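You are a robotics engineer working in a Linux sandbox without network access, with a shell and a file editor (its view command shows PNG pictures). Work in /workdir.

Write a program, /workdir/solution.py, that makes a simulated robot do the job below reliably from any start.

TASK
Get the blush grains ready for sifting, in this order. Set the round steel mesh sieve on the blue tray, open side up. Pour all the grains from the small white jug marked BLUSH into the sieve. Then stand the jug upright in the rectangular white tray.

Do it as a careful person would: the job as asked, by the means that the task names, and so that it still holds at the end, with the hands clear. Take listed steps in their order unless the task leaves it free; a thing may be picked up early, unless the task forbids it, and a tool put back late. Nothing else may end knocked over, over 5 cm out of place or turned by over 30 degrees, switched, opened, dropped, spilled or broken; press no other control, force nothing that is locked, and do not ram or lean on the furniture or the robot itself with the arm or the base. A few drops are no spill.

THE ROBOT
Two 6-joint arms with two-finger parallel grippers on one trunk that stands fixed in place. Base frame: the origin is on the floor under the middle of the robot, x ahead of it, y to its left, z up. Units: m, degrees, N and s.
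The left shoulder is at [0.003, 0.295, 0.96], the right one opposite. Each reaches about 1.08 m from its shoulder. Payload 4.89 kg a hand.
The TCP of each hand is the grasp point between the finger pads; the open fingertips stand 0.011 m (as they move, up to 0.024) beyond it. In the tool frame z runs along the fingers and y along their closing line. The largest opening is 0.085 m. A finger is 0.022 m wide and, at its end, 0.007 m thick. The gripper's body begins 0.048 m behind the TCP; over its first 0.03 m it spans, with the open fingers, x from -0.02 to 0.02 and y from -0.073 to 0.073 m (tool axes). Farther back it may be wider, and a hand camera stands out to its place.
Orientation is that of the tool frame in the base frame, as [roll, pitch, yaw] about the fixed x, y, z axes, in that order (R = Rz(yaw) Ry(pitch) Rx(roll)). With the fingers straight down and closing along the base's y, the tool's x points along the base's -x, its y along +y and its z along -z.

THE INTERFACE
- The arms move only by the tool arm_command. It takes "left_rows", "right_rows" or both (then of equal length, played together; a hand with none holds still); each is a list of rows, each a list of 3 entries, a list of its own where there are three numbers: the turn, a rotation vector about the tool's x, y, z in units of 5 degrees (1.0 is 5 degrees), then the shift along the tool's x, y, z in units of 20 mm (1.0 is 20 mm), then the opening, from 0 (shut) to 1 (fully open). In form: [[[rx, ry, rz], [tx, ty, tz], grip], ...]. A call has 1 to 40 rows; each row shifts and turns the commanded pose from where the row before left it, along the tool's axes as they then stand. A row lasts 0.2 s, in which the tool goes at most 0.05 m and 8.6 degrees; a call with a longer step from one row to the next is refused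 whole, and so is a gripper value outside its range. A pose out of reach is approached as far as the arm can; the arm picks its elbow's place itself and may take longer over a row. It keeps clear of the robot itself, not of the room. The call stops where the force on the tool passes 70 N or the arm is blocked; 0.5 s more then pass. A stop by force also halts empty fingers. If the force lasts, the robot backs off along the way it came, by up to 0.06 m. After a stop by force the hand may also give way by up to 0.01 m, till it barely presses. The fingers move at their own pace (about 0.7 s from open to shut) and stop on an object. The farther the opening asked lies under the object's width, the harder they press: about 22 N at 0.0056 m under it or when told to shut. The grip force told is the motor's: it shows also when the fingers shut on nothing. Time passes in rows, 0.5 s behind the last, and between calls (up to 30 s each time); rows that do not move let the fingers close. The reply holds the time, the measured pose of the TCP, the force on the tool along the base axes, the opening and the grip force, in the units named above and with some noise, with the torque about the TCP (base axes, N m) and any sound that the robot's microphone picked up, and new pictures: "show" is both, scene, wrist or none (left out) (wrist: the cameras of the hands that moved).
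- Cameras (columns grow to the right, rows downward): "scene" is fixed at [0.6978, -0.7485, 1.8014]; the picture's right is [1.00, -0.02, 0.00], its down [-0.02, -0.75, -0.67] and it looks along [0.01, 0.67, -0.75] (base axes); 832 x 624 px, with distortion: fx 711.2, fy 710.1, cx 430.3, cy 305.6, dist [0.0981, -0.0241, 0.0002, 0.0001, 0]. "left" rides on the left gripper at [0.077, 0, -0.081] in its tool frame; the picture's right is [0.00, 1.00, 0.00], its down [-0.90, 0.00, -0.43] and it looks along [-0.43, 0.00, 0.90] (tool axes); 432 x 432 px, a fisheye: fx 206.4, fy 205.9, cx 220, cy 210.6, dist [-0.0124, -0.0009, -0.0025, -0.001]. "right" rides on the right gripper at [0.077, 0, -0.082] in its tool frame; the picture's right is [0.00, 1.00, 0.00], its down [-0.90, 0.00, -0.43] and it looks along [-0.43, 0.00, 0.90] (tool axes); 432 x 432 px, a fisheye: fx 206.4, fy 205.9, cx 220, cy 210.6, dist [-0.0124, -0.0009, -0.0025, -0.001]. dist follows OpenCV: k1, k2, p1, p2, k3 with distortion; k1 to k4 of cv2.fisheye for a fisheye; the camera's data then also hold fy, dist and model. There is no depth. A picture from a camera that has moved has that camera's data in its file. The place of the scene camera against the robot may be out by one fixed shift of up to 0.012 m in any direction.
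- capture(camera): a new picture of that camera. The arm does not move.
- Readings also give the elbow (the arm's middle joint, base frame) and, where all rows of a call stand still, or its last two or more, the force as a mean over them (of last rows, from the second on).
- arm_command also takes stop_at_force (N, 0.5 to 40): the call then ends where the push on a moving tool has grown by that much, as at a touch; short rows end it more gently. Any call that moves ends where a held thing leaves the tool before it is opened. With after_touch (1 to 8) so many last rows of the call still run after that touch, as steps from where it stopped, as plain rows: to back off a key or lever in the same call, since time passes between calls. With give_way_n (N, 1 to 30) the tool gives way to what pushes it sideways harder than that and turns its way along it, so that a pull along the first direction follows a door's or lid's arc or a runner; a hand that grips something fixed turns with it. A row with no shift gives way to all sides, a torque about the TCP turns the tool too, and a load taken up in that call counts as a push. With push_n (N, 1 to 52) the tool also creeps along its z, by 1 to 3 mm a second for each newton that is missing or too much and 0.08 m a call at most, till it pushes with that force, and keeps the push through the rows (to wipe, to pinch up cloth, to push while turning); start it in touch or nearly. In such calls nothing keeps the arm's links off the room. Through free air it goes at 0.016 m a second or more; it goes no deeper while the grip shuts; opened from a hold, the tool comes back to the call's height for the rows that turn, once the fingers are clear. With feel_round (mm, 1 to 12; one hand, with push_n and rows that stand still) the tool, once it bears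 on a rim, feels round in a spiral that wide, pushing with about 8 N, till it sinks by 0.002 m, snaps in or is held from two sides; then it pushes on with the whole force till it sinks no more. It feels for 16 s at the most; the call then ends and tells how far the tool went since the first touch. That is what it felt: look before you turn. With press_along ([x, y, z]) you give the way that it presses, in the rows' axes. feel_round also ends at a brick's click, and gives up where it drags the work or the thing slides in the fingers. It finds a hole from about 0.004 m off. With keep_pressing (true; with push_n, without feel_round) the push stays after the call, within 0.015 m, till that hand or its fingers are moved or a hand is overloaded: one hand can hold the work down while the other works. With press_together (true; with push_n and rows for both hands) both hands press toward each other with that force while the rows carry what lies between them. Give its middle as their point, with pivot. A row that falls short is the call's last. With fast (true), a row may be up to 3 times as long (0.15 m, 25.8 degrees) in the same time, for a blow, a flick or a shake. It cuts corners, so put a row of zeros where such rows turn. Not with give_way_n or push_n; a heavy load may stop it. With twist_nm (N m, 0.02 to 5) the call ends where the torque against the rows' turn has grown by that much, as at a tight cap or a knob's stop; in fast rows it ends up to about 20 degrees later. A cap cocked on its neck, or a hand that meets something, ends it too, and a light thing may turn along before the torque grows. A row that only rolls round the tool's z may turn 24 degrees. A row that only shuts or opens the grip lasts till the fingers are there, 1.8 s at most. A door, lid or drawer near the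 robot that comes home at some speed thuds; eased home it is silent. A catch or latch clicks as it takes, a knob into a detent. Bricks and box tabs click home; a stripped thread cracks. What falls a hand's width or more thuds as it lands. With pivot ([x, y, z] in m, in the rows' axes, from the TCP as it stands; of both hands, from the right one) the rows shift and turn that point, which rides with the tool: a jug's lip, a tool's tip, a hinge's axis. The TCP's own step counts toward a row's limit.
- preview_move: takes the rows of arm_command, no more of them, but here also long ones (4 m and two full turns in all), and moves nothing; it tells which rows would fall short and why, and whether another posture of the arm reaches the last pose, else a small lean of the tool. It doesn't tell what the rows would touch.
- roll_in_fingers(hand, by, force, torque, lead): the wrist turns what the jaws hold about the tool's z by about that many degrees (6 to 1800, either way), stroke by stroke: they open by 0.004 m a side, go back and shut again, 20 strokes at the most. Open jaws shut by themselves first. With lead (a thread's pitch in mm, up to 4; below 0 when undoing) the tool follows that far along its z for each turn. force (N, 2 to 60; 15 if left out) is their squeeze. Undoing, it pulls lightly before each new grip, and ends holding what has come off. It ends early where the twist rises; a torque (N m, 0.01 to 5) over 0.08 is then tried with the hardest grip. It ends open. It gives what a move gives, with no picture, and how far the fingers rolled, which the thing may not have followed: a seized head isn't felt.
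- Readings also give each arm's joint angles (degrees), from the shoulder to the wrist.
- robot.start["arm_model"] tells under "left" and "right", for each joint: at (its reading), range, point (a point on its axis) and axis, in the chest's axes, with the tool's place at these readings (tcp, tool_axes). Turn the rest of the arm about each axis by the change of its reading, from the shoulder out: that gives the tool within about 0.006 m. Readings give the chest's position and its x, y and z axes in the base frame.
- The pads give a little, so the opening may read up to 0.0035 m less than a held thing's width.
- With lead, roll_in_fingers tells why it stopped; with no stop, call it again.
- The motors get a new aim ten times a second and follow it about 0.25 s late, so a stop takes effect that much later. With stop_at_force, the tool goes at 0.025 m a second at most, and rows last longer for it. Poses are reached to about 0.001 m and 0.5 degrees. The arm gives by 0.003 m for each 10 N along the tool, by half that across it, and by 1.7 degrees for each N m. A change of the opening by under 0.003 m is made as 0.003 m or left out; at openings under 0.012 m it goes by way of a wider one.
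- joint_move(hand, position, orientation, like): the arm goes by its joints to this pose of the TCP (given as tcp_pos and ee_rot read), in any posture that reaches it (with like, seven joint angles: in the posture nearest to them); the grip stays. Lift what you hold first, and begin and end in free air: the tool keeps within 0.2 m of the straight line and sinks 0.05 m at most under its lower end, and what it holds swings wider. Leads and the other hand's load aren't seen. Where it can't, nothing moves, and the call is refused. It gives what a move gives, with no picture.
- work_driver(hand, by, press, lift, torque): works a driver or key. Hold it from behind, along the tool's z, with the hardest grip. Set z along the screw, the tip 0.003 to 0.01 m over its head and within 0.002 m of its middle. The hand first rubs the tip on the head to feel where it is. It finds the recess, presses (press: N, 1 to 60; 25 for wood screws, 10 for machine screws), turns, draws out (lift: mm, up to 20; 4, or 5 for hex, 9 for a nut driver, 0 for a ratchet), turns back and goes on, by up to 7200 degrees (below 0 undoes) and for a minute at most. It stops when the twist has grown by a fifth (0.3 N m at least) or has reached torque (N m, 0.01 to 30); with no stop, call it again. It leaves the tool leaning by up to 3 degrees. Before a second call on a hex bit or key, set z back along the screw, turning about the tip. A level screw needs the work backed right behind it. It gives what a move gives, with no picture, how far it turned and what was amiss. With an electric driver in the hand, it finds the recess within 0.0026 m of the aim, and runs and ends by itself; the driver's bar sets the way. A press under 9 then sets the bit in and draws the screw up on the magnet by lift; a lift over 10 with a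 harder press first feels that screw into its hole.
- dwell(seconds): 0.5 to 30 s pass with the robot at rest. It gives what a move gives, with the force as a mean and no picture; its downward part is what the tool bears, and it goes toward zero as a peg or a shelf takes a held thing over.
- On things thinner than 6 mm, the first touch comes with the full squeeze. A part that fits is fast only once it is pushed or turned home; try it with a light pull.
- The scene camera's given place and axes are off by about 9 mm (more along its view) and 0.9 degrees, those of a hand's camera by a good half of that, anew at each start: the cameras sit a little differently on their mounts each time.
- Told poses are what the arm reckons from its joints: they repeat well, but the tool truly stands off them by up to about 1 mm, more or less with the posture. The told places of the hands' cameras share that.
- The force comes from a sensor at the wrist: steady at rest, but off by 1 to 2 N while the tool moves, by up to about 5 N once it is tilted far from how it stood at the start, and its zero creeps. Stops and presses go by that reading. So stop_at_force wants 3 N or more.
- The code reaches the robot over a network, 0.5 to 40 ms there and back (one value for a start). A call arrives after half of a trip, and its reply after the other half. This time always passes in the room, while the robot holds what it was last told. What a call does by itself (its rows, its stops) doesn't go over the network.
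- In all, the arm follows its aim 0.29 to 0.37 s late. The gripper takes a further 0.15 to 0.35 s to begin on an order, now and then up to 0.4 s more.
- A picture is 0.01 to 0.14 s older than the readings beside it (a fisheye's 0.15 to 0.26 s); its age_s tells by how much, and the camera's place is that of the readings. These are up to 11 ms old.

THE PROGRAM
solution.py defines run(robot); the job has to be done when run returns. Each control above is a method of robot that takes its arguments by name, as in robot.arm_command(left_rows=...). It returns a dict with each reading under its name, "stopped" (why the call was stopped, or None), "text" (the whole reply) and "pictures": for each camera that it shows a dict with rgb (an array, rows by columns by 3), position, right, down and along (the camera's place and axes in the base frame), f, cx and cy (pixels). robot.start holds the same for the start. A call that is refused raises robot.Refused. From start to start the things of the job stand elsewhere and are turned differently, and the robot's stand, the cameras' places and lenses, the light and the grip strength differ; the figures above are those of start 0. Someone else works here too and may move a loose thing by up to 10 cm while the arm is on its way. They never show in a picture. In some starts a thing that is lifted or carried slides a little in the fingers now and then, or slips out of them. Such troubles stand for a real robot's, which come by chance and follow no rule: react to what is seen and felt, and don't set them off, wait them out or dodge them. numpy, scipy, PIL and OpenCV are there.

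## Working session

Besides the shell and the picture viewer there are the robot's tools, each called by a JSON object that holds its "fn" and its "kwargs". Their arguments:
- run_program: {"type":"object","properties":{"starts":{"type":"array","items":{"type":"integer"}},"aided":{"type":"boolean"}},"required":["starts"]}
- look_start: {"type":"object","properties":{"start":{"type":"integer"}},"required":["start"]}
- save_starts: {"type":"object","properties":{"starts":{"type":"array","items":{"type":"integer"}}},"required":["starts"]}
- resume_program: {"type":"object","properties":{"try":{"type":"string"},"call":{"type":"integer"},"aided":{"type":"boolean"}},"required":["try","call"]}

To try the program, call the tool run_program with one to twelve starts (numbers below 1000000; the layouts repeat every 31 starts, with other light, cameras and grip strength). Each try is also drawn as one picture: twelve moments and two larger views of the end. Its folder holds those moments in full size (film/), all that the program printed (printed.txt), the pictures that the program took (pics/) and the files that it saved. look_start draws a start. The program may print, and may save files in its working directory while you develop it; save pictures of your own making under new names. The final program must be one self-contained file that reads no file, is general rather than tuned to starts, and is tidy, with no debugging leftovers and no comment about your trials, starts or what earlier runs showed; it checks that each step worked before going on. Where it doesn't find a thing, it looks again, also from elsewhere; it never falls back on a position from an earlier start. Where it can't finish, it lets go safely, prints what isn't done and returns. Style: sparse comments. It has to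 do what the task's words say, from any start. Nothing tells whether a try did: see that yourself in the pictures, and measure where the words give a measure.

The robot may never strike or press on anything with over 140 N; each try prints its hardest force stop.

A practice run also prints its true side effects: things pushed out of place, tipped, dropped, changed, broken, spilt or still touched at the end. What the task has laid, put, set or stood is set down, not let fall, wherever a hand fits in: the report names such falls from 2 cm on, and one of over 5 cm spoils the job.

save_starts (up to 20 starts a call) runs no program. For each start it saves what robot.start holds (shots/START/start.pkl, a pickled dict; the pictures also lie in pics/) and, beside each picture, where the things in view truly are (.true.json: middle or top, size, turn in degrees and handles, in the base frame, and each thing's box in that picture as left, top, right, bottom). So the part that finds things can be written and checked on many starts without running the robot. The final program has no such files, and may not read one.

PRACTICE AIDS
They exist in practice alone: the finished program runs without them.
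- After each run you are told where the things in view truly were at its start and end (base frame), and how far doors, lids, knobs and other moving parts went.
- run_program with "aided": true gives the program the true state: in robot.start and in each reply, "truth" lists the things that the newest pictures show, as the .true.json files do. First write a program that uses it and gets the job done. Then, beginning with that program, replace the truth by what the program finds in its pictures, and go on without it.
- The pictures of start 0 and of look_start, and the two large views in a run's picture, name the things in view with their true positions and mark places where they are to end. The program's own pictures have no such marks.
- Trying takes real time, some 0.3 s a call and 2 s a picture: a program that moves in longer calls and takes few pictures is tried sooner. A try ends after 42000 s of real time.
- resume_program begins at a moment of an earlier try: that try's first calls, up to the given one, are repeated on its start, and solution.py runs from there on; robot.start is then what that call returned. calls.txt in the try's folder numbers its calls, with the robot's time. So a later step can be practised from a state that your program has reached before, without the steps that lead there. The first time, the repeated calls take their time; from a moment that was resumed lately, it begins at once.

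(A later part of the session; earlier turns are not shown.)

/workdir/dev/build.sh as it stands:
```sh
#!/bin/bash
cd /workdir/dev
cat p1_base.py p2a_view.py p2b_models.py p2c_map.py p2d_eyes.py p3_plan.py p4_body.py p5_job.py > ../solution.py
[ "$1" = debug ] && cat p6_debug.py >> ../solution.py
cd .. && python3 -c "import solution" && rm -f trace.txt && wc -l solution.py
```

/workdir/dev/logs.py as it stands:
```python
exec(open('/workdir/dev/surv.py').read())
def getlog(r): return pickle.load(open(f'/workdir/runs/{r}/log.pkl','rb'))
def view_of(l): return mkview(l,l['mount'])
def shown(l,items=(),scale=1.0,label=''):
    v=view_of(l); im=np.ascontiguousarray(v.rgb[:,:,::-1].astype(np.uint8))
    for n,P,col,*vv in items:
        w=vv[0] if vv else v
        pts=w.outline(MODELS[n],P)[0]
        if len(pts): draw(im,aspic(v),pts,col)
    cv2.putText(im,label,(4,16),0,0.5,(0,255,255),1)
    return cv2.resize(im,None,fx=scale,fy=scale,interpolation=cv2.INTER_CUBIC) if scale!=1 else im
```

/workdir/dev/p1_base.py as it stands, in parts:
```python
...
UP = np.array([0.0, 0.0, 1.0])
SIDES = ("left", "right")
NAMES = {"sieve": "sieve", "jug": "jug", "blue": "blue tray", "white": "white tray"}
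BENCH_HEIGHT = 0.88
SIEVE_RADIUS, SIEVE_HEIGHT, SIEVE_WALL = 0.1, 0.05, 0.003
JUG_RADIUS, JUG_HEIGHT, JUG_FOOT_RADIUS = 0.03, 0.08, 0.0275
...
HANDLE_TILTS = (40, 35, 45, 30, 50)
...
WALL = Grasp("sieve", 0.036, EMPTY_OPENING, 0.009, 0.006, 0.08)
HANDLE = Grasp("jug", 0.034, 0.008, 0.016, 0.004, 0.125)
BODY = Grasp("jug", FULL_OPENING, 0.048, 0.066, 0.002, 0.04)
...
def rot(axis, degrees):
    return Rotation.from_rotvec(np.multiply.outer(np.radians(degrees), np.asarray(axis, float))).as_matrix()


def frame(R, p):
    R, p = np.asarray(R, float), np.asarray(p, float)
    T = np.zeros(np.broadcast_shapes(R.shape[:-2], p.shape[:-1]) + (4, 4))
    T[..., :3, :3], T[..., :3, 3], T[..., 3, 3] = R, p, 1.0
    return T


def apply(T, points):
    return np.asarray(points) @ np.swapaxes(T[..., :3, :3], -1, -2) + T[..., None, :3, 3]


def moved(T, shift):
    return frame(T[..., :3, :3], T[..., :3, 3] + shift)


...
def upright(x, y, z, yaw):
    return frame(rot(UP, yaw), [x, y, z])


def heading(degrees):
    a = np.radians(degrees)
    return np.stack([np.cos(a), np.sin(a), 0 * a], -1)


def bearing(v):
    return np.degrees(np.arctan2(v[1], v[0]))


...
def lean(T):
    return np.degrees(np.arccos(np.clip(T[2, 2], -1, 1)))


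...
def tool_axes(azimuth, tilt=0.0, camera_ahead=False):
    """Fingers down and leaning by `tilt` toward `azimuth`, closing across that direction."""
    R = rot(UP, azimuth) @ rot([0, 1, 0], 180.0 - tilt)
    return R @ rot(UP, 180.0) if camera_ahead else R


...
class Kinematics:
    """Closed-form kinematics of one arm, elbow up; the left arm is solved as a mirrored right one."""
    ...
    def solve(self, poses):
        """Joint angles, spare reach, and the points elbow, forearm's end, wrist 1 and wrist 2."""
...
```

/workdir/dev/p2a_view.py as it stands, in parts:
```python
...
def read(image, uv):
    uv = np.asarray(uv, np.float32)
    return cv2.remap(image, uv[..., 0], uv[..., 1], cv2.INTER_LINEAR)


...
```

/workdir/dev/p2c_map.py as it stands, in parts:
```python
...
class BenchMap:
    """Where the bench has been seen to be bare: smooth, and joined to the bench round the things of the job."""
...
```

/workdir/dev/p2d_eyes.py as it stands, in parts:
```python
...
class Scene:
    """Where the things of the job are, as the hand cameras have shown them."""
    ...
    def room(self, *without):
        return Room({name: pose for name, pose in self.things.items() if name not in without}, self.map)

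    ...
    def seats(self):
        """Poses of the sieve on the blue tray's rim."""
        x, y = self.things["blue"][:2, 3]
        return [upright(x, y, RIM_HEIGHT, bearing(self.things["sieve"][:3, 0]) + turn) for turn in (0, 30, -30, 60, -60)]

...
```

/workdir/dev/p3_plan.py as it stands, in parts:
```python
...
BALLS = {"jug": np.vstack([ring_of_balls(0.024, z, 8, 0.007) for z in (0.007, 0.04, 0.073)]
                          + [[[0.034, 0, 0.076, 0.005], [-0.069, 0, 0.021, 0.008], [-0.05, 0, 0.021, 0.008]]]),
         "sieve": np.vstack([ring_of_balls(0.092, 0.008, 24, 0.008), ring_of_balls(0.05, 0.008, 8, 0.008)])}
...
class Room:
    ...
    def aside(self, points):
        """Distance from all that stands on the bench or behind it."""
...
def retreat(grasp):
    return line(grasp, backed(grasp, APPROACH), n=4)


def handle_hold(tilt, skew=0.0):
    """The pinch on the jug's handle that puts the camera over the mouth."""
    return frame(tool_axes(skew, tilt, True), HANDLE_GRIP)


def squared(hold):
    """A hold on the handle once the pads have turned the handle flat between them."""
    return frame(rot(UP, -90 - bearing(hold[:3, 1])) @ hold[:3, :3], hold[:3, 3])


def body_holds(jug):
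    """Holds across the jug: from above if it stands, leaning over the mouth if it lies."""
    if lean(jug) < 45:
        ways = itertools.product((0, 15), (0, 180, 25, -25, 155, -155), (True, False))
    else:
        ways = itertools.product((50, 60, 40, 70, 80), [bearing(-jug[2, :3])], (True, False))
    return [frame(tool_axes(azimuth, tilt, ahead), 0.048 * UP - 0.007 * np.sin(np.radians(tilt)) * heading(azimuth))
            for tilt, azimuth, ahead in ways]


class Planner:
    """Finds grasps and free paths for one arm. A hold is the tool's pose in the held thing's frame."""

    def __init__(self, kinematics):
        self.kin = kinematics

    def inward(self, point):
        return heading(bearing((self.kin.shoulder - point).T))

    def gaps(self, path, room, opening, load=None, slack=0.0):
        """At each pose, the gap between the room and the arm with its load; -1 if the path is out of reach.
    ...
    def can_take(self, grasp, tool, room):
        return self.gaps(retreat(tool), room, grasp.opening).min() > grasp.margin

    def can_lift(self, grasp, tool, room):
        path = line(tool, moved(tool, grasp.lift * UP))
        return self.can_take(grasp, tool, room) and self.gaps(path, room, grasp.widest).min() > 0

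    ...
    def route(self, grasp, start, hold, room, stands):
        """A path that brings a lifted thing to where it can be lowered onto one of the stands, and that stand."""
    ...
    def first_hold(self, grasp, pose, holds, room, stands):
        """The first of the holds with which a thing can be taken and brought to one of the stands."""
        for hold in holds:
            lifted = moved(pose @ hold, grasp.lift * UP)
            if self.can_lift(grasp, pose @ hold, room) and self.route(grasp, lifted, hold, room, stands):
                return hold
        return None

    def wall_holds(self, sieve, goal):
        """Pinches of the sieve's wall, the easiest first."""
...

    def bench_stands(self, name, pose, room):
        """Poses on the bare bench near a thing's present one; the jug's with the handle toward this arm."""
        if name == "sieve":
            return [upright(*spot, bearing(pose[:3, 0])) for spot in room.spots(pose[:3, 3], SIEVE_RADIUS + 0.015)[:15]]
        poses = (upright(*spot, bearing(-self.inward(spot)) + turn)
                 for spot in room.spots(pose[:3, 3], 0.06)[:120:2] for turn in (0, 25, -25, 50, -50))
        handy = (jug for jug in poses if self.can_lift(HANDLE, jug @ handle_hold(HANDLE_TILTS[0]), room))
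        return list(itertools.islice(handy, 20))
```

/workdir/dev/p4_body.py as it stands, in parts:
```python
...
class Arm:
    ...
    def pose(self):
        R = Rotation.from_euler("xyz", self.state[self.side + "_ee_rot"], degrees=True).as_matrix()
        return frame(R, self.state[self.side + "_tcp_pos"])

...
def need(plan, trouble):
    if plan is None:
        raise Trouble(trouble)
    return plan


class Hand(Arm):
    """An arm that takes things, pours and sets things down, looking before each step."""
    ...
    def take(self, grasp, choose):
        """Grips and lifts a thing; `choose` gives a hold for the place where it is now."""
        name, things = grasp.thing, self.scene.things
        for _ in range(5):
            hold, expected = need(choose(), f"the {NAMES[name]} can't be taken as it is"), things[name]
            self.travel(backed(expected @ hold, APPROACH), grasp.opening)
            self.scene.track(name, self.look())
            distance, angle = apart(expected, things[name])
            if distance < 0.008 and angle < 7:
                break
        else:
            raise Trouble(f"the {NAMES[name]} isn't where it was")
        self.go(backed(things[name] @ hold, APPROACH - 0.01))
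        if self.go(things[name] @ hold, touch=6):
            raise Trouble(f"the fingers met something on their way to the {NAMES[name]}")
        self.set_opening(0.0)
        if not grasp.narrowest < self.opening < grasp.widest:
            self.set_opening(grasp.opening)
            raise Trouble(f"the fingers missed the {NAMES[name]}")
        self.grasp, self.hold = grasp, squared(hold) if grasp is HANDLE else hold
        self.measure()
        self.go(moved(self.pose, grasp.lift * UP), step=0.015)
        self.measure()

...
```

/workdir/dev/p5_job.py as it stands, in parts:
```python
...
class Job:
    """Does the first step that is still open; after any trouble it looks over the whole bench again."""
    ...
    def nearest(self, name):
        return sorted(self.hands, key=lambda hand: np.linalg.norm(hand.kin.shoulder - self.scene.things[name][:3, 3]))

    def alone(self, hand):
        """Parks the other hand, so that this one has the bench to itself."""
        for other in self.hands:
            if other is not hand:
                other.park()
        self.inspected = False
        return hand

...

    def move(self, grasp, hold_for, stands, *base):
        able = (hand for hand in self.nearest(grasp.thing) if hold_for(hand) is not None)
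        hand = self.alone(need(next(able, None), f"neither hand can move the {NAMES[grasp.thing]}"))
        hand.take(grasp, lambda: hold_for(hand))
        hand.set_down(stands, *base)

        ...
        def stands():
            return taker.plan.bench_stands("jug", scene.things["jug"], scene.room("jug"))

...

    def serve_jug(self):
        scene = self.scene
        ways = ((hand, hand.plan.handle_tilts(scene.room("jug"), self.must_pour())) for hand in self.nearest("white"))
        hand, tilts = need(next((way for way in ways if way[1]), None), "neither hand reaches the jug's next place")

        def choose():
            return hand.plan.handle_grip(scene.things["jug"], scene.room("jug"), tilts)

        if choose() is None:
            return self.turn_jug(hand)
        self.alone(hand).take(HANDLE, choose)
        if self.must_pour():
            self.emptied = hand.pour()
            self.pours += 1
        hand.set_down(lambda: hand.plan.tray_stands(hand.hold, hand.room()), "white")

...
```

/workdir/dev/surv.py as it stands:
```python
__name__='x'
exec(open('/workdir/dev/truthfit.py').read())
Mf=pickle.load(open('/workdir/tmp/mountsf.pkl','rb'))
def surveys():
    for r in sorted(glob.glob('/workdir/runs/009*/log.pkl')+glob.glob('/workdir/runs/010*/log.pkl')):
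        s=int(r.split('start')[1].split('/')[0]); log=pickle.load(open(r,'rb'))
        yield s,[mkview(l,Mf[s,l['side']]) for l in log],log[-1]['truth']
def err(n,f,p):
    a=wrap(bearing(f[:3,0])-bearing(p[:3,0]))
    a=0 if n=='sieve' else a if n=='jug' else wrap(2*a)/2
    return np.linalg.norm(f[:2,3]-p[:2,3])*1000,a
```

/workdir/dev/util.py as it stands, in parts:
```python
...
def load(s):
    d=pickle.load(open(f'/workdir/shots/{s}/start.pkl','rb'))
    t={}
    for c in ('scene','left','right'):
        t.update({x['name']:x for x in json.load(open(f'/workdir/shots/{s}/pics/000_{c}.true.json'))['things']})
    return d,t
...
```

```bash
cd /workdir; for s in 82 84 87; do echo "== $s"; grep -v "sieve x6\|blue x6\|white x6\|let_go\|in hand sieve\|search sieve x1\|blue x1\|changed by as much" runs/014_start$s/trace.txt | cut -c1-150 | head -42; done; for s in 83 85 86 88 89; do echo "== $s"; grep -A7 DROP runs/014_start$s/trace.txt | grep "DROP\|jug" | cut -c1-150; done
```

```text
== 82
[0] cwd /workdir/runs/014_start82
[0] SURVEY cpu 0
[36]   #5 search jug x6 q 0.56 at [0.635, 0.257, 0.88] lean 0 | err [0.0, 1.0, -0.0] yaw -0 truelean 0
[36] take right sieve0.08 open 0.0853
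[60] set_down right  open 0.0041
[67]   lowered True [0.0, -0.0, 3.0] F [0.1, 0.0, -1.1]
[67] release right  open 0.0041
[77] take left jug0.125 open 0.0853
[83]   #11 search jug x1 q 0.78 at [0.636, 0.256, 0.88] lean 0 | err [1.0, 0.0, 0.0] yaw -0 truelean 0
[89]   #12 in hand jug q 0.78 moved [0.001, 1.238] at [0.636, 0.257, 0.88] lean 1 | err [0.0, -1.0, -0.0] yaw -1 truelean 0
[91] STOP stopped in row 8 (left hand): the held thing left the tool; the commanded pose is now the 
[91] TROUBLE the left arm stopped in row 8 (left hand): the held thing left the tool; the commanded pose is now the measure
[93] SURVEY cpu 14
[128]   #18 search jug x6 q 0.50 at [0.614, 0.231, 0.88] lean 0 | err [0.0, 1.0, -0.0] yaw -0 truelean 0
[146] take left jug0.125 open 0.0848
[151]   #19 search jug x1 q 0.79 at [0.614, 0.23, 0.88] lean 0 | err [1.0, -0.0, 0.0] yaw -0 truelean 0
[158]   #20 in hand jug q 0.76 moved [0.002, 1.166] at [0.614, 0.231, 0.88] lean 1 | err [-0.0, 0.0, -0.0] yaw 0 truelean 0
[161]   #21 in hand jug q 0.78 moved [0.001, 0.648] at [0.614, 0.23, 1.006] lean 1 | err [0.0, -0.0, -1.0] yaw 0 truelean 0
[161] pour left  open 0.0116
[167]   #22 in hand jug q 0.76 moved [0.006, 3.954] at [0.772, -0.126, 1.033] lean 64 | err [-0.0, -1.0, -1.0] yaw -1 truelean 65
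[183] DROP ['jug', 5, 1.0] [0.76, -0.097, 1.117]
[187] TROUBLE dropped for a test
[187] SURVEY cpu 27
[220]   #28 search jug x6 q 0.56 at [0.74, -0.04, 0.934] lean 0 | err [-1.0, 1.0, 0.0] yaw -0 truelean 0
[220] take right jug0.04 open 0.0853
[231]   #29 search jug x1 q 0.64 at [0.74, -0.04, 0.934] lean 0 | err [-1.0, 1.0, 0.0] yaw -1 truelean 0
[238]   #30 in hand jug q 0.35 moved [0.006, 4.093] at [0.74, -0.038, 0.929] lean 4 | err [-0.0, 1.0, -6.0] yaw -1 truelean 0
[240]   #31 in hand jug q 0.38 moved [0.003, 2.438] at [0.74, -0.041, 0.971] lean 2 | err [-0.0, -1.0, -4.0] yaw -2 truelean 0
[240] set_down right  open 0.0597
[253]   #32 in hand jug q 0.27 moved [0.007, 4.289] at [0.768, -0.241, 0.998] lean 4 | err [-1.0, 2.0, -12.0] yaw -1 truelean 2 BAD
[261]   lowered True [-1.0, -1.0, -2.0] F [0.1, 0.3, 1.5]
[261] release right  open 0.0597
[265]   #33 search jug x1 q 0.38 at [0.766, -0.243, 0.88] lean 0 | err [1.0, -1.0, 0.0] yaw 1 truelean 0
[276] take left jug0.125 open 0.0853
[284]   #34 search jug x1 q 0.79 at [0.764, -0.244, 0.88] lean 0 | err [-1.0, -2.0, 0.0] yaw -1 truelean 0
[290]   #35 in hand jug q 0.84 moved [0.0, 0.522] at [0.764, -0.244, 0.88] lean 1 | err [-1.0, -1.0, 0.0] yaw -1 truelean 0
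[293]   #36 in hand jug q 0.82 moved [0.0, 0.302] at [0.766, -0.244, 1.005] lean 1 | err [-0.0, -1.0, 0.0] yaw -1 truelean 0
[293] pour left  open 0.0116
[301]   #37 in hand jug q 0.61 moved [0.004, 3.064] at [0.669, -0.109, 1.033] lean 63 | err [0.0, -0.0, -1.0] yaw -1 truelean 64
[321]   #38 in hand jug q 0.78 moved [0.001, 0.318] at [0.773, -0.118, 1.032] lean 60 | err [-0.0, -0.0, -0.0] yaw -1 truelean 61
[321]   grains 0.000
[321] set_down left  open 0.0116
== 84
[0] cwd /workdir/runs/014_start84
[0] SURVEY cpu 0
[36]   #5 search jug x6 q 0.58 at [0.605, 0.333, 0.88] lean 0 | err [-1.0, 1.0, 0.0] yaw -1 truelean 0
[36] take right sieve0.08 open 0.0852
[59] set_down right  open 0.0044
[66]   lowered True [0.0, -0.0, 2.0] F [-0.7, -0.8, -1.0]
[66] release right  open 0.0044
[76] take left jug0.125 open 0.0852
[80]   #11 search jug x1 q 0.45 at [0.605, 0.331, 0.88] lean 0 | err [-1.0, -0.0, 0.0] yaw 0 truelean 0
[90]   #12 in hand jug q 0.55 moved [0.004, 3.404] at [0.6, 0.33, 0.879] lean 4 | err [-4.0, -0.0, -3.0] yaw 1 truelean 0
[92] STOP stopped in row 8 (left hand): the held thing left the tool; the commanded pose is now the 
[92] TROUBLE the left arm stopped in row 8 (left hand): the held thing left the tool; the commanded pose is now the measure
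[94] SURVEY cpu 19
[125]   #18 search jug x6 q 0.59 at [0.67, 0.32, 0.88] lean 0 | err [1.0, 0.0, 0.0] yaw -1 truelean 0
[135] take left jug0.125 open 0.0852
[139]   #19 search jug x1 q 0.54 at [0.669, 0.321, 0.88] lean 0 | err [0.0, 1.0, 0.0] yaw -0 truelean 0
[149]   #20 in hand jug q 0.51 moved [0.002, 1.016] at [0.675, 0.335, 0.879] lean 1 | err [1.0, 0.0, -1.0] yaw -0 truelean 1
[150] DROP ['jug', 1, 0.3] [0.731, 0.309, 0.958]
[154] TROUBLE dropped for a test
[154]   #21 in hand jug q 0.40 moved [0.018, 5.208] at [0.687, 0.329, 0.881] lean 6 | err [5.0, -2.0, 3.0] yaw 0 truelean 0
[154] set_down left  open 0.012
[165]   #22 in hand jug q 0.78 moved [0.008, 3.871] at [0.694, 0.328, 0.916] lean 4 | err [1.0, -0.0, -1.0] yaw -0 truelean 2
[169]   lowered True [-1.0, -1.0, 0.0] F [1.2, -1.0, -1.1]
[169] release left  open 0.012
[173]   #23 search jug x1 q 0.79 at [0.686, 0.329, 0.88] lean 0 | err [1.0, -1.0, 0.0] yaw -0 truelean 0
[175] SURVEY cpu 27
[211]   #29 search jug x6 q 0.63 at [0.687, 0.329, 0.88] lean 0 | err [2.0, 0.0, -0.0] yaw 0 truelean 0
[218] take left jug0.125 open 0.0852
[226]   #30 search jug x1 q 0.73 at [0.685, 0.328, 0.88] lean 0 | err [0.0, -1.0, 0.0] yaw -0 truelean 0
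[231]   #31 in hand jug q 0.81 moved [0.002, 1.301] at [0.687, 0.328, 0.88] lean 2 | err [1.0, -0.0, 0.0] yaw -0 truelean 0
[234]   #32 in hand jug q 0.80 moved [0.001, 0.98] at [0.689, 0.327, 1.005] lean 2 | err [2.0, -1.0, -1.0] yaw -0 truelean 0
[234] pour left  open 0.0116
[249]   #33 in hand jug q 0.77 moved [0.001, 0.244] at [0.75, -0.051, 1.033] lean 60 | err [0.0, -0.0, -0.0] yaw -1 truelean 61
[266]   #34 in hand jug q 0.75 moved [0.001, 0.455] at [0.753, -0.051, 1.036] lean 60 | err [1.0, 1.0, 0.0] yaw -0 truelean 62
[266]   grains 0.000
[266] set_down left  open 0.0116
[279]   #35 in hand jug q 0.64 moved [0.006, 6.291] at [1.009, 0.216, 0.956] lean 6 | err [1.0, -1.0, -0.0] yaw -0 truelean 8
[279]   #35 search white x1 q 0.81 at [0.995, 0.22, 0.88] lean 0 | err [-0.0, -0.0, 0.0] yaw -1 truelean 0
[284]   lowered True [-0.0, -0.0, -0.0] F [1.8, -1.2, -0.8]
[284] release left  open 0.0116
[289]   #36 search jug x1 q 0.53 at [1.013, 0.214, 0.884] lean 0 | err [1.0, -0.0, 0.0] yaw -0 truelean 0
[295]   grains 0.079
== 87
[0] cwd /workdir/runs/014_start87
[0] SURVEY cpu 0
[37]   #5 search jug x6 q 0.72 at [0.702, 0.382, 0.88] lean 0 | err [1.0, 2.0, -0.0] yaw -0 truelean 0
[37] take right sieve0.08 open 0.0852
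[61] set_down right  open 0.006
[68]   lowered True [0.0, 1.0, 9.0] F [0.3, 0.1, -2.4]
[68] release right  open 0.006
[79] take left jug0.125 open 0.0852
[84]   #11 search jug x1 q 0.73 at [0.701, 0.382, 0.88] lean 0 | err [-0.0, 2.0, 0.0] yaw 0 truelean 0
[90]   #12 in hand jug q 0.66 moved [0.001, 1.05] at [0.702, 0.383, 0.88] lean 1 | err [0.0, 3.0, 0.0] yaw 1 truelean 0
[93]   #13 in hand jug q 0.66 moved [0.001, 0.27] at [0.702, 0.382, 1.005] lean 1 | err [-0.0, 2.0, 0.0] yaw 1 truelean 0
[93] pour left  open 0.0115
[101]   #14 in hand jug q 0.74 moved [0.002, 1.535] at [0.633, -0.05, 1.031] lean 60 | err [-0.0, 2.0, 0.0] yaw -1 truelean 61
[117]   #15 in hand jug q 0.72 moved [0.001, 0.468] at [0.632, -0.049, 1.033] lean 60 | err [-0.0, 2.0, 1.0] yaw -1 truelean 60
[117]   grains 0.000
[117] set_down left  open 0.0115
[123] DROP ['jug', 5, 0.5] [0.654, 0.077, 1.114]
[127] TROUBLE dropped for a test
[127] SURVEY cpu 15
[159]   #21 search jug x6 q 0.56 at [0.678, -0.013, 0.963] lean 89 | err [1.0, -1.0, 2.0] yaw 0 truelean 88
[159] TROUBLE neither hand can move the jug
[159] SURVEY cpu 28
[212]   #27 search jug x6 q 0.56 at [0.677, -0.013, 0.964] lean 90 | err [0.0, -1.0, 2.0] yaw 0 truelean 88
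[212] TROUBLE neither hand can move the jug
[212] SURVEY cpu 30
[254]   #33 search jug x6 q 0.55 at [0.677, -0.013, 0.965] lean 90 | err [0.0, -1.0, 3.0] yaw 0 truelean 88
[254] TROUBLE neither hand can move the jug
[254] SURVEY cpu 47
[310]   #39 search jug x6 q 0.52 at [0.677, -0.013, 0.965] lean 91 | err [0.0, -1.0, 3.0] yaw 1 truelean 88
[310] TROUBLE neither hand can move the jug
[310] SURVEY cpu 64
[366]   #45 search jug x6 q 0.55 at [0.677, -0.013, 0.965] lean 90 | err [0.0, -1.0, 3.0] yaw 0 truelean 88
[366] TROUBLE neither hand can move the jug
[366] SURVEY cpu 69
[412]   #51 search jug x6 q 0.53 at [0.678, -0.013, 0.964] lean 89 | err [1.0, -1.0, 3.0] yaw 1 truelean 88
[412] TROUBLE neither hand can move the jug
[412] SURVEY cpu 82
[465]   #57 search jug x6 q 0.54 at [0.677, -0.013, 0.963] lean 90 | err [0.0, -1.0, 2.0] yaw 1 truelean 88
[465] TROUBLE neither hand can move the jug
[465] SURVEY cpu 99
[522]   #63 search jug x6 q 0.53 at [0.678, -0.013, 0.964] lean 90 | err [0.0, -1.0, 3.0] yaw 1 truelean 88
[522] TROUBLE neither hand can move the jug
== 83
[100] DROP ['jug', 1, 0.3] [0.585, 0.115, 1.067]
[140]   #19 search jug x6 q 0.42 at [0.594, 0.155, 0.88] lean 0 | err [-1.0, 2.0, 0.0] yaw -4 truelean 0
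== 85
[132] DROP ['jug', 5, 1.0] [0.928, 0.054, 0.98]
[136]   #16 in hand jug q 0.25 moved [0.009, 3.134] at [0.984, 0.055, 0.914] lean 3 | err [-2.0, -0.0, 29.0] yaw -2 truelean 0 BAD
[140]   #17 in hand jug q 0.20 moved [0.006, 2.873] at [0.811, 0.152, 0.956] lean 3 | err [4.0, -2.0, 33.0] yaw -2 truelean 1 BAD
[145]   #18 in hand jug q 0.22 moved [0.004, 9.357] at [0.818, 0.155, 0.961] lean 9 | err [3.0, -1.0, 34.0] yaw -3 truelean 1 BAD
== 86
[101] DROP ['jug', 1, 0.6] [0.563, -0.025, 1.074]
[139]   #21 search jug x6 q 0.56 at [0.584, 0.014, 0.934] lean 0 | err [1.0, 1.0, -0.0] yaw -0 truelean 0
== 88
[105] DROP ['jug', 0, 0.8] [0.689, 0.27, 1.036]
[148]   #20 search jug x6 q 0.54 at [0.72, 0.244, 0.88] lean 0 | err [0.0, -0.0, 0.0] yaw 1 truelean 0
== 89
[99] DROP ['jug', 1, 0.6] [0.622, 0.01, 1.076]
[140]   #19 search jug x6 q 0.45 at [0.647, 0.041, 0.934] lean 0 | err [1.0, 4.0, 0.0] yaw -1 truelean 0
```

```bash
cd /workdir; cat > tmp/t8.py <<'E'
exec(open('/workdir/dev/logs.py').read())
st=pickle.load(open(glob.glob('/workdir/shots/*/start.pkl')[0],'rb'))
log=getlog('014_start87'); views=[view_of(l) for l in log[16:22]]
sc=Scene(); sc.things=dict(log[22]['things']); sc.map=BenchMap(views,sc.things)
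pickle.dump((sc.things,sc.map.__dict__),open('/workdir/tmp/s87.pkl','wb'))
jug=sc.things['jug']; print(jug.round(2), sc.things['sieve'][:3,3])
for side in SIDES:
    pl=Planner(Kinematics(st,side)); room=sc.room('jug'); stands=pl.bench_stands('jug',jug,room); print(side,len(stands))
    for h in body_holds(jug):
        T=jug@h; g=pl.gaps(retreat(T),room,BODY.opening).min()
        print(' tilt',round(180-lean(T)),round(g,3),[round(pl.gaps(retreat(s@h),room,BODY.opening).min(),3) for s in stands[:5]])
ims=[shown(log[k],[('jug',jug,(0,0,255))],1.5) for k in (16,19)]
cv2.imwrite('/workdir/tmp/a.png',np.hstack(ims))
E
python3 tmp/t8.py
```

```text
[[ 0.61  0.2   0.77  0.68]
 [-0.74 -0.2   0.64 -0.01]
 [ 0.28 -0.96  0.02  0.96]
 [ 0.    0.    0.    1.  ]] [0.67821729 0.04069716 0.93000013]
left 20
 tilt 39 -0.004 [np.float64(-1.0), np.float64(-1.0), np.float64(-1.0), np.float64(-1.0), np.float64(-1.0)]
 tilt 39 -0.004 [np.float64(-1.0), np.float64(-1.0), np.float64(-1.0), np.float64(-1.0), np.float64(-1.0)]
 tilt 29 -0.004 [np.float64(-1.0), np.float64(-1.0), np.float64(-1.0), np.float64(-1.0), np.float64(-1.0)]
 tilt 29 -0.004 [np.float64(-1.0), np.float64(-1.0), np.float64(-1.0), np.float64(-1.0), np.float64(-1.0)]
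 tilt 49 -1.0 [np.float64(-1.0), np.float64(-1.0), np.float64(-1.0), np.float64(-1.0), np.float64(-1.0)]
 tilt 49 -1.0 [np.float64(-1.0), np.float64(-1.0), np.float64(-1.0), np.float64(-1.0), np.float64(-1.0)]
 tilt 19 -0.003 [np.float64(-1.0), np.float64(-1.0), np.float64(-1.0), np.float64(-1.0), np.float64(-1.0)]
 tilt 19 -0.003 [np.float64(-1.0), np.float64(-1.0), np.float64(-1.0), np.float64(-1.0), np.float64(-1.0)]
 tilt 9 -0.003 [np.float64(-1.0), np.float64(-1.0), np.float64(-1.0), np.float64(-1.0), np.float64(-1.0)]
 tilt 9 -0.003 [np.float64(-1.0), np.float64(-1.0), np.float64(-1.0), np.float64(-1.0), np.float64(-1.0)]
right 20
 tilt 39 -1.0 [np.float64(0.021), np.float64(0.033), np.float64(0.033), np.float64(-1.0), np.float64(0.033)]
 tilt 39 -1.0 [np.float64(0.019), np.float64(0.019), np.float64(0.019), np.float64(-1.0), np.float64(0.019)]
 tilt 29 -1.0 [np.float64(-0.008), np.float64(-1.0), np.float64(0.032), np.float64(-1.0), np.float64(0.032)]
 tilt 29 -1.0 [np.float64(-0.008), np.float64(-1.0), np.float64(-0.003), np.float64(-1.0), np.float64(-0.003)]
 tilt 49 -1.0 [np.float64(0.032), np.float64(0.032), np.float64(0.032), np.float64(0.032), np.float64(0.032)]
 tilt 49 -1.0 [np.float64(0.032), np.float64(0.032), np.float64(0.032), np.float64(-1.0), np.float64(0.032)]
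 tilt 19 -1.0 [np.float64(-0.037), np.float64(-1.0), np.float64(-0.007), np.float64(-1.0), np.float64(-1.0)]
 tilt 19 -1.0 [np.float64(-0.037), np.float64(-1.0), np.float64(-0.024), np.float64(-1.0), np.float64(-1.0)]
 tilt 9 -0.003 [np.float64(-0.056), np.float64(-1.0), np.float64(-0.056), np.float64(-1.0), np.float64(-1.0)]
 tilt 9 -0.003 [np.float64(-1.0), np.float64(-1.0), np.float64(-0.056), np.float64(-1.0), np.float64(-1.0)]
```

View /workdir/tmp/a.png

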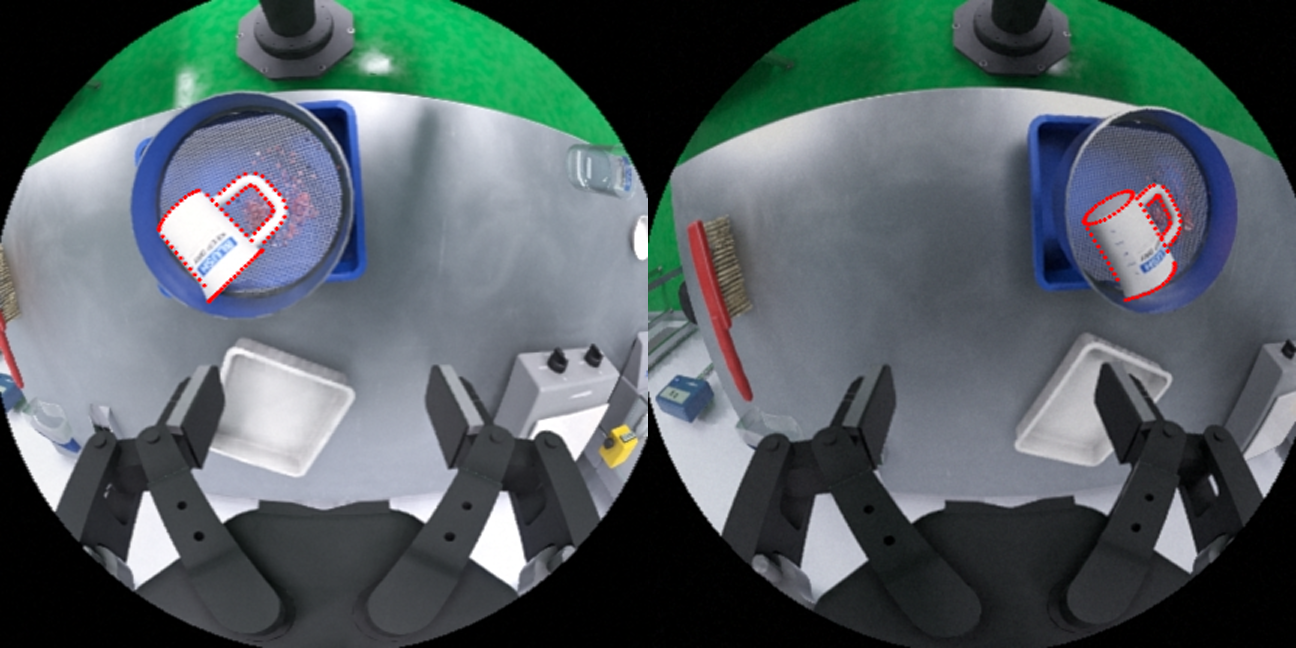

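```bash
cd /workdir; nproc; cat > tmp/mk_scenes.py <<'E'
exec(open('/workdir/dev/logs.py').read())
out={}
for r in sorted(glob.glob('/workdir/runs/01[2-4]_start*')):
    log=getlog(r.split('/')[-1]); views=[view_of(l) for l in log[:6]]
    things=dict(log[6]['things']); m=BenchMap(views,things)
    out[int(r.split('start')[1])]=(things,m.__dict__)
pickle.dump(out,open('/workdir/tmp/scenes.pkl','wb')); print(len(out))
E
python3 tmp/mk_scenes.py
cat > dev/test_lying.py <<'E'
exec(open('/workdir/dev/logs.py').read())
import multiprocessing as mp
st=pickle.load(open(glob.glob('/workdir/shots/0/start.pkl')[0],'rb'))
S=pickle.load(open('/workdir/tmp/scenes.pkl','rb'))
class R: start=st
def one(a):
    s,seed=a; rng=np.random.default_rng(seed*1000+s)
    job=Job(R); sc=job.scene; sc.things=dict(S[s][0]); sc.map=BenchMap.__new__(BenchMap); sc.map.__dict__.update(S[s][1])
    sc.things['sieve']=sc.seats()[0]; home=sc.things['jug'][:3,3]; room=sc.room('jug')
    for _ in range(300):
        P=moved(frame(rot(UP,rng.uniform(0,360))@rot([0,1,0],88)@rot(UP,rng.choice([109,-109])),(BENCH_HEIGHT+JUG_FOOT_RADIUS)*UP),np.r_[home[:2]+rng.normal(size=2)*0.08,0])
        pts=apply(P,BALLS['jug'][:,:3])
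        if (room.aside(pts)-BALLS['jug'][:,3]).min()>0.002 and pts[:,0].min()>sc.map.front-0.01: break
    sc.things['jug']=P; steps=[]; t0=time.time()
    class Stop(Exception): pass
    def take(h,grasp,choose):
        if grasp is HANDLE: raise Stop
        h.grasp,h.hold=grasp,choose(); h.at=moved(sc.things['jug']@h.hold,grasp.lift*UP)
    def set_down(h,stands,*b):
        path,stand=need(h.plan.route(h.grasp,h.at,h.hold,h.room(),stands()),'no route'); sc.things['jug']=stand; steps.append(h.side[0])
    Hand.take,Hand.set_down,Hand.park=take,set_down,lambda h:None
    res='loop'
    try:
        for _ in range(4): job.serve_jug()
    except Stop: res='ok'
    except Trouble as t: res='FAIL '+str(t)[:25]
    c=apply(P,[0,0,.04])[0]
    return s,seed,res,''.join(steps),c[:2].round(2).tolist(),round(bearing(P[:3,2])),round(float(room.aside(c[None])[0]),3),round(time.time()-t0)
import builtins; sys.modules['x']=sys.modules['__main__']
with mp.Pool(os.cpu_count()) as p: out=p.map(one,[(s,k) for s in S for k in range(int(sys.argv[1]))],1)
print(collections.Counter((o[2],len(o[3])) for o in out),'max time',max(o[-1] for o in out))
for o in out:
    if o[2]!='ok': print(o)
E
timeout 560 python3 dev/test_lying.py 3
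```

```text
2
26
Counter({('ok', 1): 52, ('FAIL neither hand can move the', 0): 26}) max time 2
(15, 1, 'FAIL neither hand can move the', '', [0.74, 0.35], 11, 0.087, 1)
(17, 1, 'FAIL neither hand can move the', '', [0.7, 0.29], 25, 0.137, 1)
(5, 2, 'FAIL neither hand can move the', '', [0.67, 0.24], -102, 0.105, 1)
(7, 0, 'FAIL neither hand can move the', '', [0.61, 0.29], -135, 0.044, 1)
(7, 1, 'FAIL neither hand can move the', '', [0.61, 0.38], 71, 0.128, 1)
(7, 2, 'FAIL neither hand can move the', '', [0.6, 0.46], 36, 0.058, 1)
(62, 2, 'FAIL neither hand can move the', '', [0.81, 0.3], -10, 0.126, 1)
(65, 0, 'FAIL neither hand can move the', '', [0.99, 0.16], 17, 0.113, 1)
(65, 1, 'FAIL neither hand can move the', '', [1.03, 0.22], -1, 0.111, 1)
(66, 2, 'FAIL neither hand can move the', '', [0.67, 0.4], 4, 0.076, 1)
(70, 0, 'FAIL neither hand can move the', '', [0.64, 0.38], 137, 0.097, 1)
(70, 1, 'FAIL neither hand can move the', '', [0.68, 0.42], 81, 0.069, 1)
(73, 1, 'FAIL neither hand can move the', '', [0.69, 0.4], 107, 0.074, 1)
(73, 2, 'FAIL neither hand can move the', '', [0.79, 0.29], -6, 0.129, 1)
(74, 1, 'FAIL neither hand can move the', '', [0.91, 0.24], 0, 0.077, 1)
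(75, 1, 'FAIL neither hand can move the', '', [0.58, 0.43], 73, 0.051, 1)
(76, 1, 'FAIL neither hand can move the', '', [0.7, 0.3], 112, 0.068, 1)
(76, 2, 'FAIL neither hand can move the', '', [0.69, 0.26], 49, 0.105, 1)
(80, 0, 'FAIL neither hand can move the', '', [0.57, 0.29], -95, 0.077, 1)
(82, 0, 'FAIL neither hand can move the', '', [0.76, 0.18], -1, 0.079, 1)
(84, 2, 'FAIL neither hand can move the', '', [0.65, 0.27], -78, 0.143, 1)
(86, 0, 'FAIL neither hand can move the', '', [0.72, 0.33], 99, 0.08, 1)
(87, 0, 'FAIL neither hand can move the', '', [0.7, 0.49], -155, 0.068, 1)
(87, 1, 'FAIL neither hand can move the', '', [0.71, 0.42], 175, 0.082, 1)
(87, 2, 'FAIL neither hand can move the', '', [0.68, 0.4], 150, 0.069, 1)
(89, 2, 'FAIL neither hand can move the', '', [0.76, 0.17], -101, 0.062, 1)
```

```bash
cd /workdir; cp -r dev old/dev_014; python3 - <<'E'
p='/workdir/dev/p3_plan.py'; s=open(p).read()
old=s[s.index("def squared(hold):"):s.index("class Planner:")]
new='''def body_holds(jug):
    """Holds across the jug: from above if it stands, leaning over the mouth if it lies; off centre where room is short."""
    if lean(jug) < 45:
        ways = itertools.product((0, 15), (0, 180, 25, -25, 155, -155), (True, False))
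    else:
        ways = itertools.product((50, 60, 40, 68, 75), [bearing(-jug[2, :3])], (True, False))
    holds = [frame(tool_axes(azimuth, tilt, ahead), 0.048 * UP - 0.007 * np.sin(np.radians(tilt)) * heading(azimuth))
             for tilt, azimuth, ahead in ways]
    return [moved(hold, aside * hold[:3, 1]) for aside in (0.0, 0.008, -0.008) for hold in holds]


def shut_hold(grasp, hold):
    """The hold after the pads have shut, which turns the handle flat between them, or centres the jug."""
    if grasp is HANDLE:
        return frame(rot(UP, -90 - bearing(hold[:3, 1])) @ hold[:3, :3], hold[:3, 3])
    return moved(hold, -(hold[:3, 3] @ hold[:3, 1]) * hold[:3, 1]) if grasp is BODY else hold


'''
s=s.replace(old,new)
s=s.replace("self.route(grasp, lifted, hold, room, stands):","self.route(grasp, lifted, shut_hold(grasp, hold), room, stands):")
old=s[s.index("    def bench_stands("):]
new='''    def bench_stands(self, name, pose, room):
        """Upright poses on the bare bench near a thing's present one, the least turned first."""
        spots = room.spots(pose[:3, 3], SIEVE_RADIUS + 0.015 if name == "sieve" else 0.06)[:120:3]
        turns = sorted(range(-180, 180, 30), key=abs)
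        return [upright(*spot, bearing(pose[:3, 1]) - 90 + turn) for spot in spots for turn in turns]

    def handy_stands(self, pose, room):
        """Poses of the jug on the bare bench in which this arm gets at its handle."""
        poses = (upright(*spot, bearing(-self.inward(spot)) + turn)
                 for spot in room.spots(pose[:3, 3], 0.06)[:120:2] for turn in (0, 25, -25, 50, -50))
        handy = (jug for jug in poses if self.can_lift(HANDLE, jug @ handle_hold(HANDLE_TILTS[0]), room))
        return list(itertools.islice(handy, 20))
'''
s=s.replace(old,new)
open(p,'w').write(s)
p='/workdir/dev/p4_body.py'; s=open(p).read()
s=s.replace("squared(hold) if grasp is HANDLE else hold","shut_hold(grasp, hold)")
open(p,'w').write(s)
p='/workdir/dev/p5_job.py'; s=open(p).read()
old=s[s.index("    def move(self"):s.index("    def serve_jug")]
new='''    def move(self, grasp, holds, choices, *base):
        """Takes a thing by one of `holds(hand)` to the first of the `choices` of stands that a hand gets it to."""
        name, scene = grasp.thing, self.scene

        def hold_for(hand, stands):
            return hand.plan.first_hold(grasp, scene.things[name], holds(hand), scene.room(name), stands())

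        able = (way for stands in choices for way in itertools.product(self.nearest(name), [stands]) if hold_for(*way) is not None)
        hand, stands = need(next(able, None), f"neither hand can move the {NAMES[name]}")
        self.alone(hand).take(grasp, lambda: hold_for(hand, stands))
        hand.set_down(stands, *base)

    def seat_sieve(self):
        scene = self.scene
        self.move(WALL, lambda hand: hand.plan.wall_holds(scene.things["sieve"], scene.seats()[0]), [scene.seats], "blue")

    def turn_jug(self, taker):
        """Stands the jug on the bench so that the hand `taker` gets at its handle; a fallen one at least upright."""
        things, room = self.scene.things, self.scene.room("jug")
        choices = [lambda: taker.plan.handy_stands(things["jug"], room)]
        if lean(things["jug"]) > 10:
            choices.append(lambda: taker.plan.bench_stands("jug", things["jug"], room))
        self.move(BODY, lambda hand: body_holds(things["jug"]), choices)

'''
s=s.replace(old,new)
open(p,'w').write(s)
E
dev/build.sh debug;  timeout 560 python3 dev/test_lying.py 3
```

```text
1426 solution.py
Counter({('ok', 1): 57, ('FAIL neither hand can move the', 0): 17, ('ok', 2): 3, ('FAIL no route', 0): 1}) max time 5
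(15, 1, 'FAIL neither hand can move the', '', [0.74, 0.35], 11, 0.087, 2)
(17, 1, 'FAIL no route', '', [0.7, 0.29], 25, 0.137, 1)
(7, 0, 'FAIL neither hand can move the', '', [0.61, 0.29], -135, 0.044, 1)
(7, 1, 'FAIL neither hand can move the', '', [0.61, 0.38], 71, 0.128, 3)
(7, 2, 'FAIL neither hand can move the', '', [0.6, 0.46], 36, 0.058, 1)
(65, 0, 'FAIL neither hand can move the', '', [0.99, 0.16], 17, 0.113, 1)
(65, 1, 'FAIL neither hand can move the', '', [1.03, 0.22], -1, 0.111, 1)
(66, 2, 'FAIL neither hand can move the', '', [0.67, 0.4], 4, 0.076, 3)
(73, 2, 'FAIL neither hand can move the', '', [0.79, 0.29], -6, 0.129, 2)
(74, 1, 'FAIL neither hand can move the', '', [0.91, 0.24], 0, 0.077, 1)
(75, 1, 'FAIL neither hand can move the', '', [0.58, 0.43], 73, 0.051, 1)
(76, 1, 'FAIL neither hand can move the', '', [0.7, 0.3], 112, 0.068, 1)
(80, 0, 'FAIL neither hand can move the', '', [0.57, 0.29], -95, 0.077, 4)
(82, 0, 'FAIL neither hand can move the', '', [0.76, 0.18], -1, 0.079, 2)
(87, 0, 'FAIL neither hand can move the', '', [0.7, 0.49], -155, 0.068, 1)
(87, 1, 'FAIL neither hand can move the', '', [0.71, 0.42], 175, 0.082, 1)
(87, 2, 'FAIL neither hand can move the', '', [0.68, 0.4], 150, 0.069, 1)
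(89, 2, 'FAIL neither hand can move the', '', [0.76, 0.17], -101, 0.062, 1)
```

```bash
cd /workdir; cat > tmp/t9.py <<'E'
src=open('/workdir/dev/test_lying.py').read()
src=src[:src.index("import builtins")].replace("    class Stop","    return job\n    class Stop")
exec(src)
for a in eval(sys.argv[1]):
    job=one(a); sc=job.scene; jug=sc.things['jug']; room=sc.room('jug'); print(a,jug[:3,3].round(2),round(bearing(jug[:3,2])))
    for h in job.hands:
        pl=h.plan; stands=pl.bench_stands('jug',jug,room); o=[]
        for hold in body_holds(jug)[:10]:
            T=jug@hold; g=pl.gaps(retreat(T),room,BODY.opening).min()
            if g==-1:
                q,sp,_=pl.kin.solve(retreat(T)); ex=np.c_[pl.kin.limits[:,0]-q,q-pl.kin.limits[:,1],3-1000*sp].max(0); o.append('R' if ex[-1]>0 else f'J{ex.argmax()%6+1}')
            elif g<0.002: o.append(f'{g:.3f}')
            else: o.append(f"ok{int(pl.can_lift(BODY,T,room))}/{sum(pl.can_take(BODY,s@hold,room) for s in stands)}/{int(pl.route(BODY,moved(T,0.04*UP),hold,room,stands) is not None)}")
        print('  ',h.side,o)
E
python3 tmp/t9.py "[(15,1),(7,0),(7,1),(7,2),(66,2),(73,2),(75,1),(76,1),(80,0),(82,0),(87,0),(87,1),(89,2)]"
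```

```text
(15, 1) [0.7  0.34 0.91] 11
   left ['R', 'R', 'J6', '-0.005', 'R', 'R', 'J6', 'ok1/0/0', 'J6', 'ok1/0/0']
   right ['R', 'R', 'R', 'R', 'R', 'R', 'R', 'R', 'R', 'R']
(7, 0) [0.63 0.32 0.91] -135
   left ['-0.018', '-0.018', '-0.017', '-0.017', '-0.019', '-0.019', '-0.016', '-0.016', '-0.015', '-0.015']
   right ['-0.018', 'J6', '-0.017', 'J6', '-0.019', 'J6', '-0.016', 'J6', '-0.015', 'J6']
(7, 1) [0.6  0.35 0.91] 71
   left ['-0.036', '-0.015', '-0.021', 'ok1/0/0', '-0.040', '-0.031', '-0.012', 'ok1/0/0', '-0.003', 'ok1/0/0']
   right ['R', 'R', 'R', 'R', 'R', 'R', 'R', 'R', 'R', 'R']
(7, 2) [0.57 0.43 0.91] 36
   left ['-0.029', '-0.029', '-0.021', '-0.021', 'J6', '-0.056', '-0.013', '-0.017', '-0.009', '-0.010']
   right ['R', 'R', 'R', 'R', 'R', 'R', 'R', 'R', 'R', 'R']
(66, 2) [0.63 0.4  0.91] 4
   left ['J6', '-0.019', 'J6', 'ok1/0/0', 'J6', '-0.029', 'J6', 'ok1/0/0', 'J6', 'ok1/0/0']
   right ['R', 'R', 'R', 'R', 'R', 'R', 'R', 'R', 'R', 'R']
(73, 2) [0.75 0.3  0.91] -6
   left ['R', 'R', 'R', 'R', 'R', 'R', 'J6', 'ok1/0/0', 'J6', 'ok1/0/0']
   right ['R', 'R', 'R', 'R', 'R', 'R', 'R', 'R', 'R', 'R']
(75, 1) [0.57 0.39 0.91] 73
   left ['-0.034', '-0.034', '-0.025', '-0.027', '-0.043', '-0.043', '-0.015', '-0.020', '-0.012', '-0.011']
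   right ['R', 'R', 'R', 'R', 'R', 'R', 'R', 'R', 'R', 'R']
(76, 1) [0.71 0.26 0.91] 112
   left ['-0.033', '-0.042', '-0.035', '-0.032', '-0.042', '-0.042', '-0.033', '-0.020', '-0.022', '-0.011']
   right ['R', 'R', 'R', 'R', 'R', 'R', 'R', 'R', 'R', 'R']
(80, 0) [0.58 0.33 0.91] -95
   left ['-0.023', '-0.013', '-0.019', '0.002', '-0.027', '-0.021', '-0.010', 'ok1/0/0', '-0.004', 'ok1/0/0']
   right ['-0.023', '-0.013', '-0.019', '0.002', '-0.027', '-0.021', '-0.010', 'ok1/0/0', '-0.004', 'ok1/0/0']
(82, 0) [0.72 0.18 0.91] -1
   left ['R', 'R', 'R', 'R', 'R', 'R', 'J6', 'ok1/0/0', 'J6', 'ok1/0/0']
   right ['R', 'R', 'R', 'R', 'R', 'R', 'R', 'R', 'R', 'R']
(87, 0) [0.74 0.51 0.91] -155
   left ['-0.028', 'J6', '-0.030', 'J6', '-0.042', 'J6', '-0.035', 'J6', '-0.022', 'J6']
   right ['R', 'R', 'R', 'R', 'R', 'R', 'R', 'R', 'R', 'R']
(87, 1) [0.75 0.42 0.91] 175
   left ['-0.033', '-0.034', '-0.030', '-0.020', '-0.034', '-0.036', '-0.031', '-0.014', '-0.022', '-0.007']
   right ['R', 'R', 'R', 'R', 'R', 'R', 'R', 'R', 'R', 'R']
(89, 2) [0.77 0.21 0.91] -101
   left ['-0.024', '-0.018', '-0.005', '-0.019', '-0.035', '-0.035', '-0.009', '-0.013', '-0.012', '-0.002']
   right ['-0.024', '-0.018', '-0.005', '-0.019', '-0.035', '-0.035', '-0.009', '-0.013', '-0.012', '-0.002']
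```

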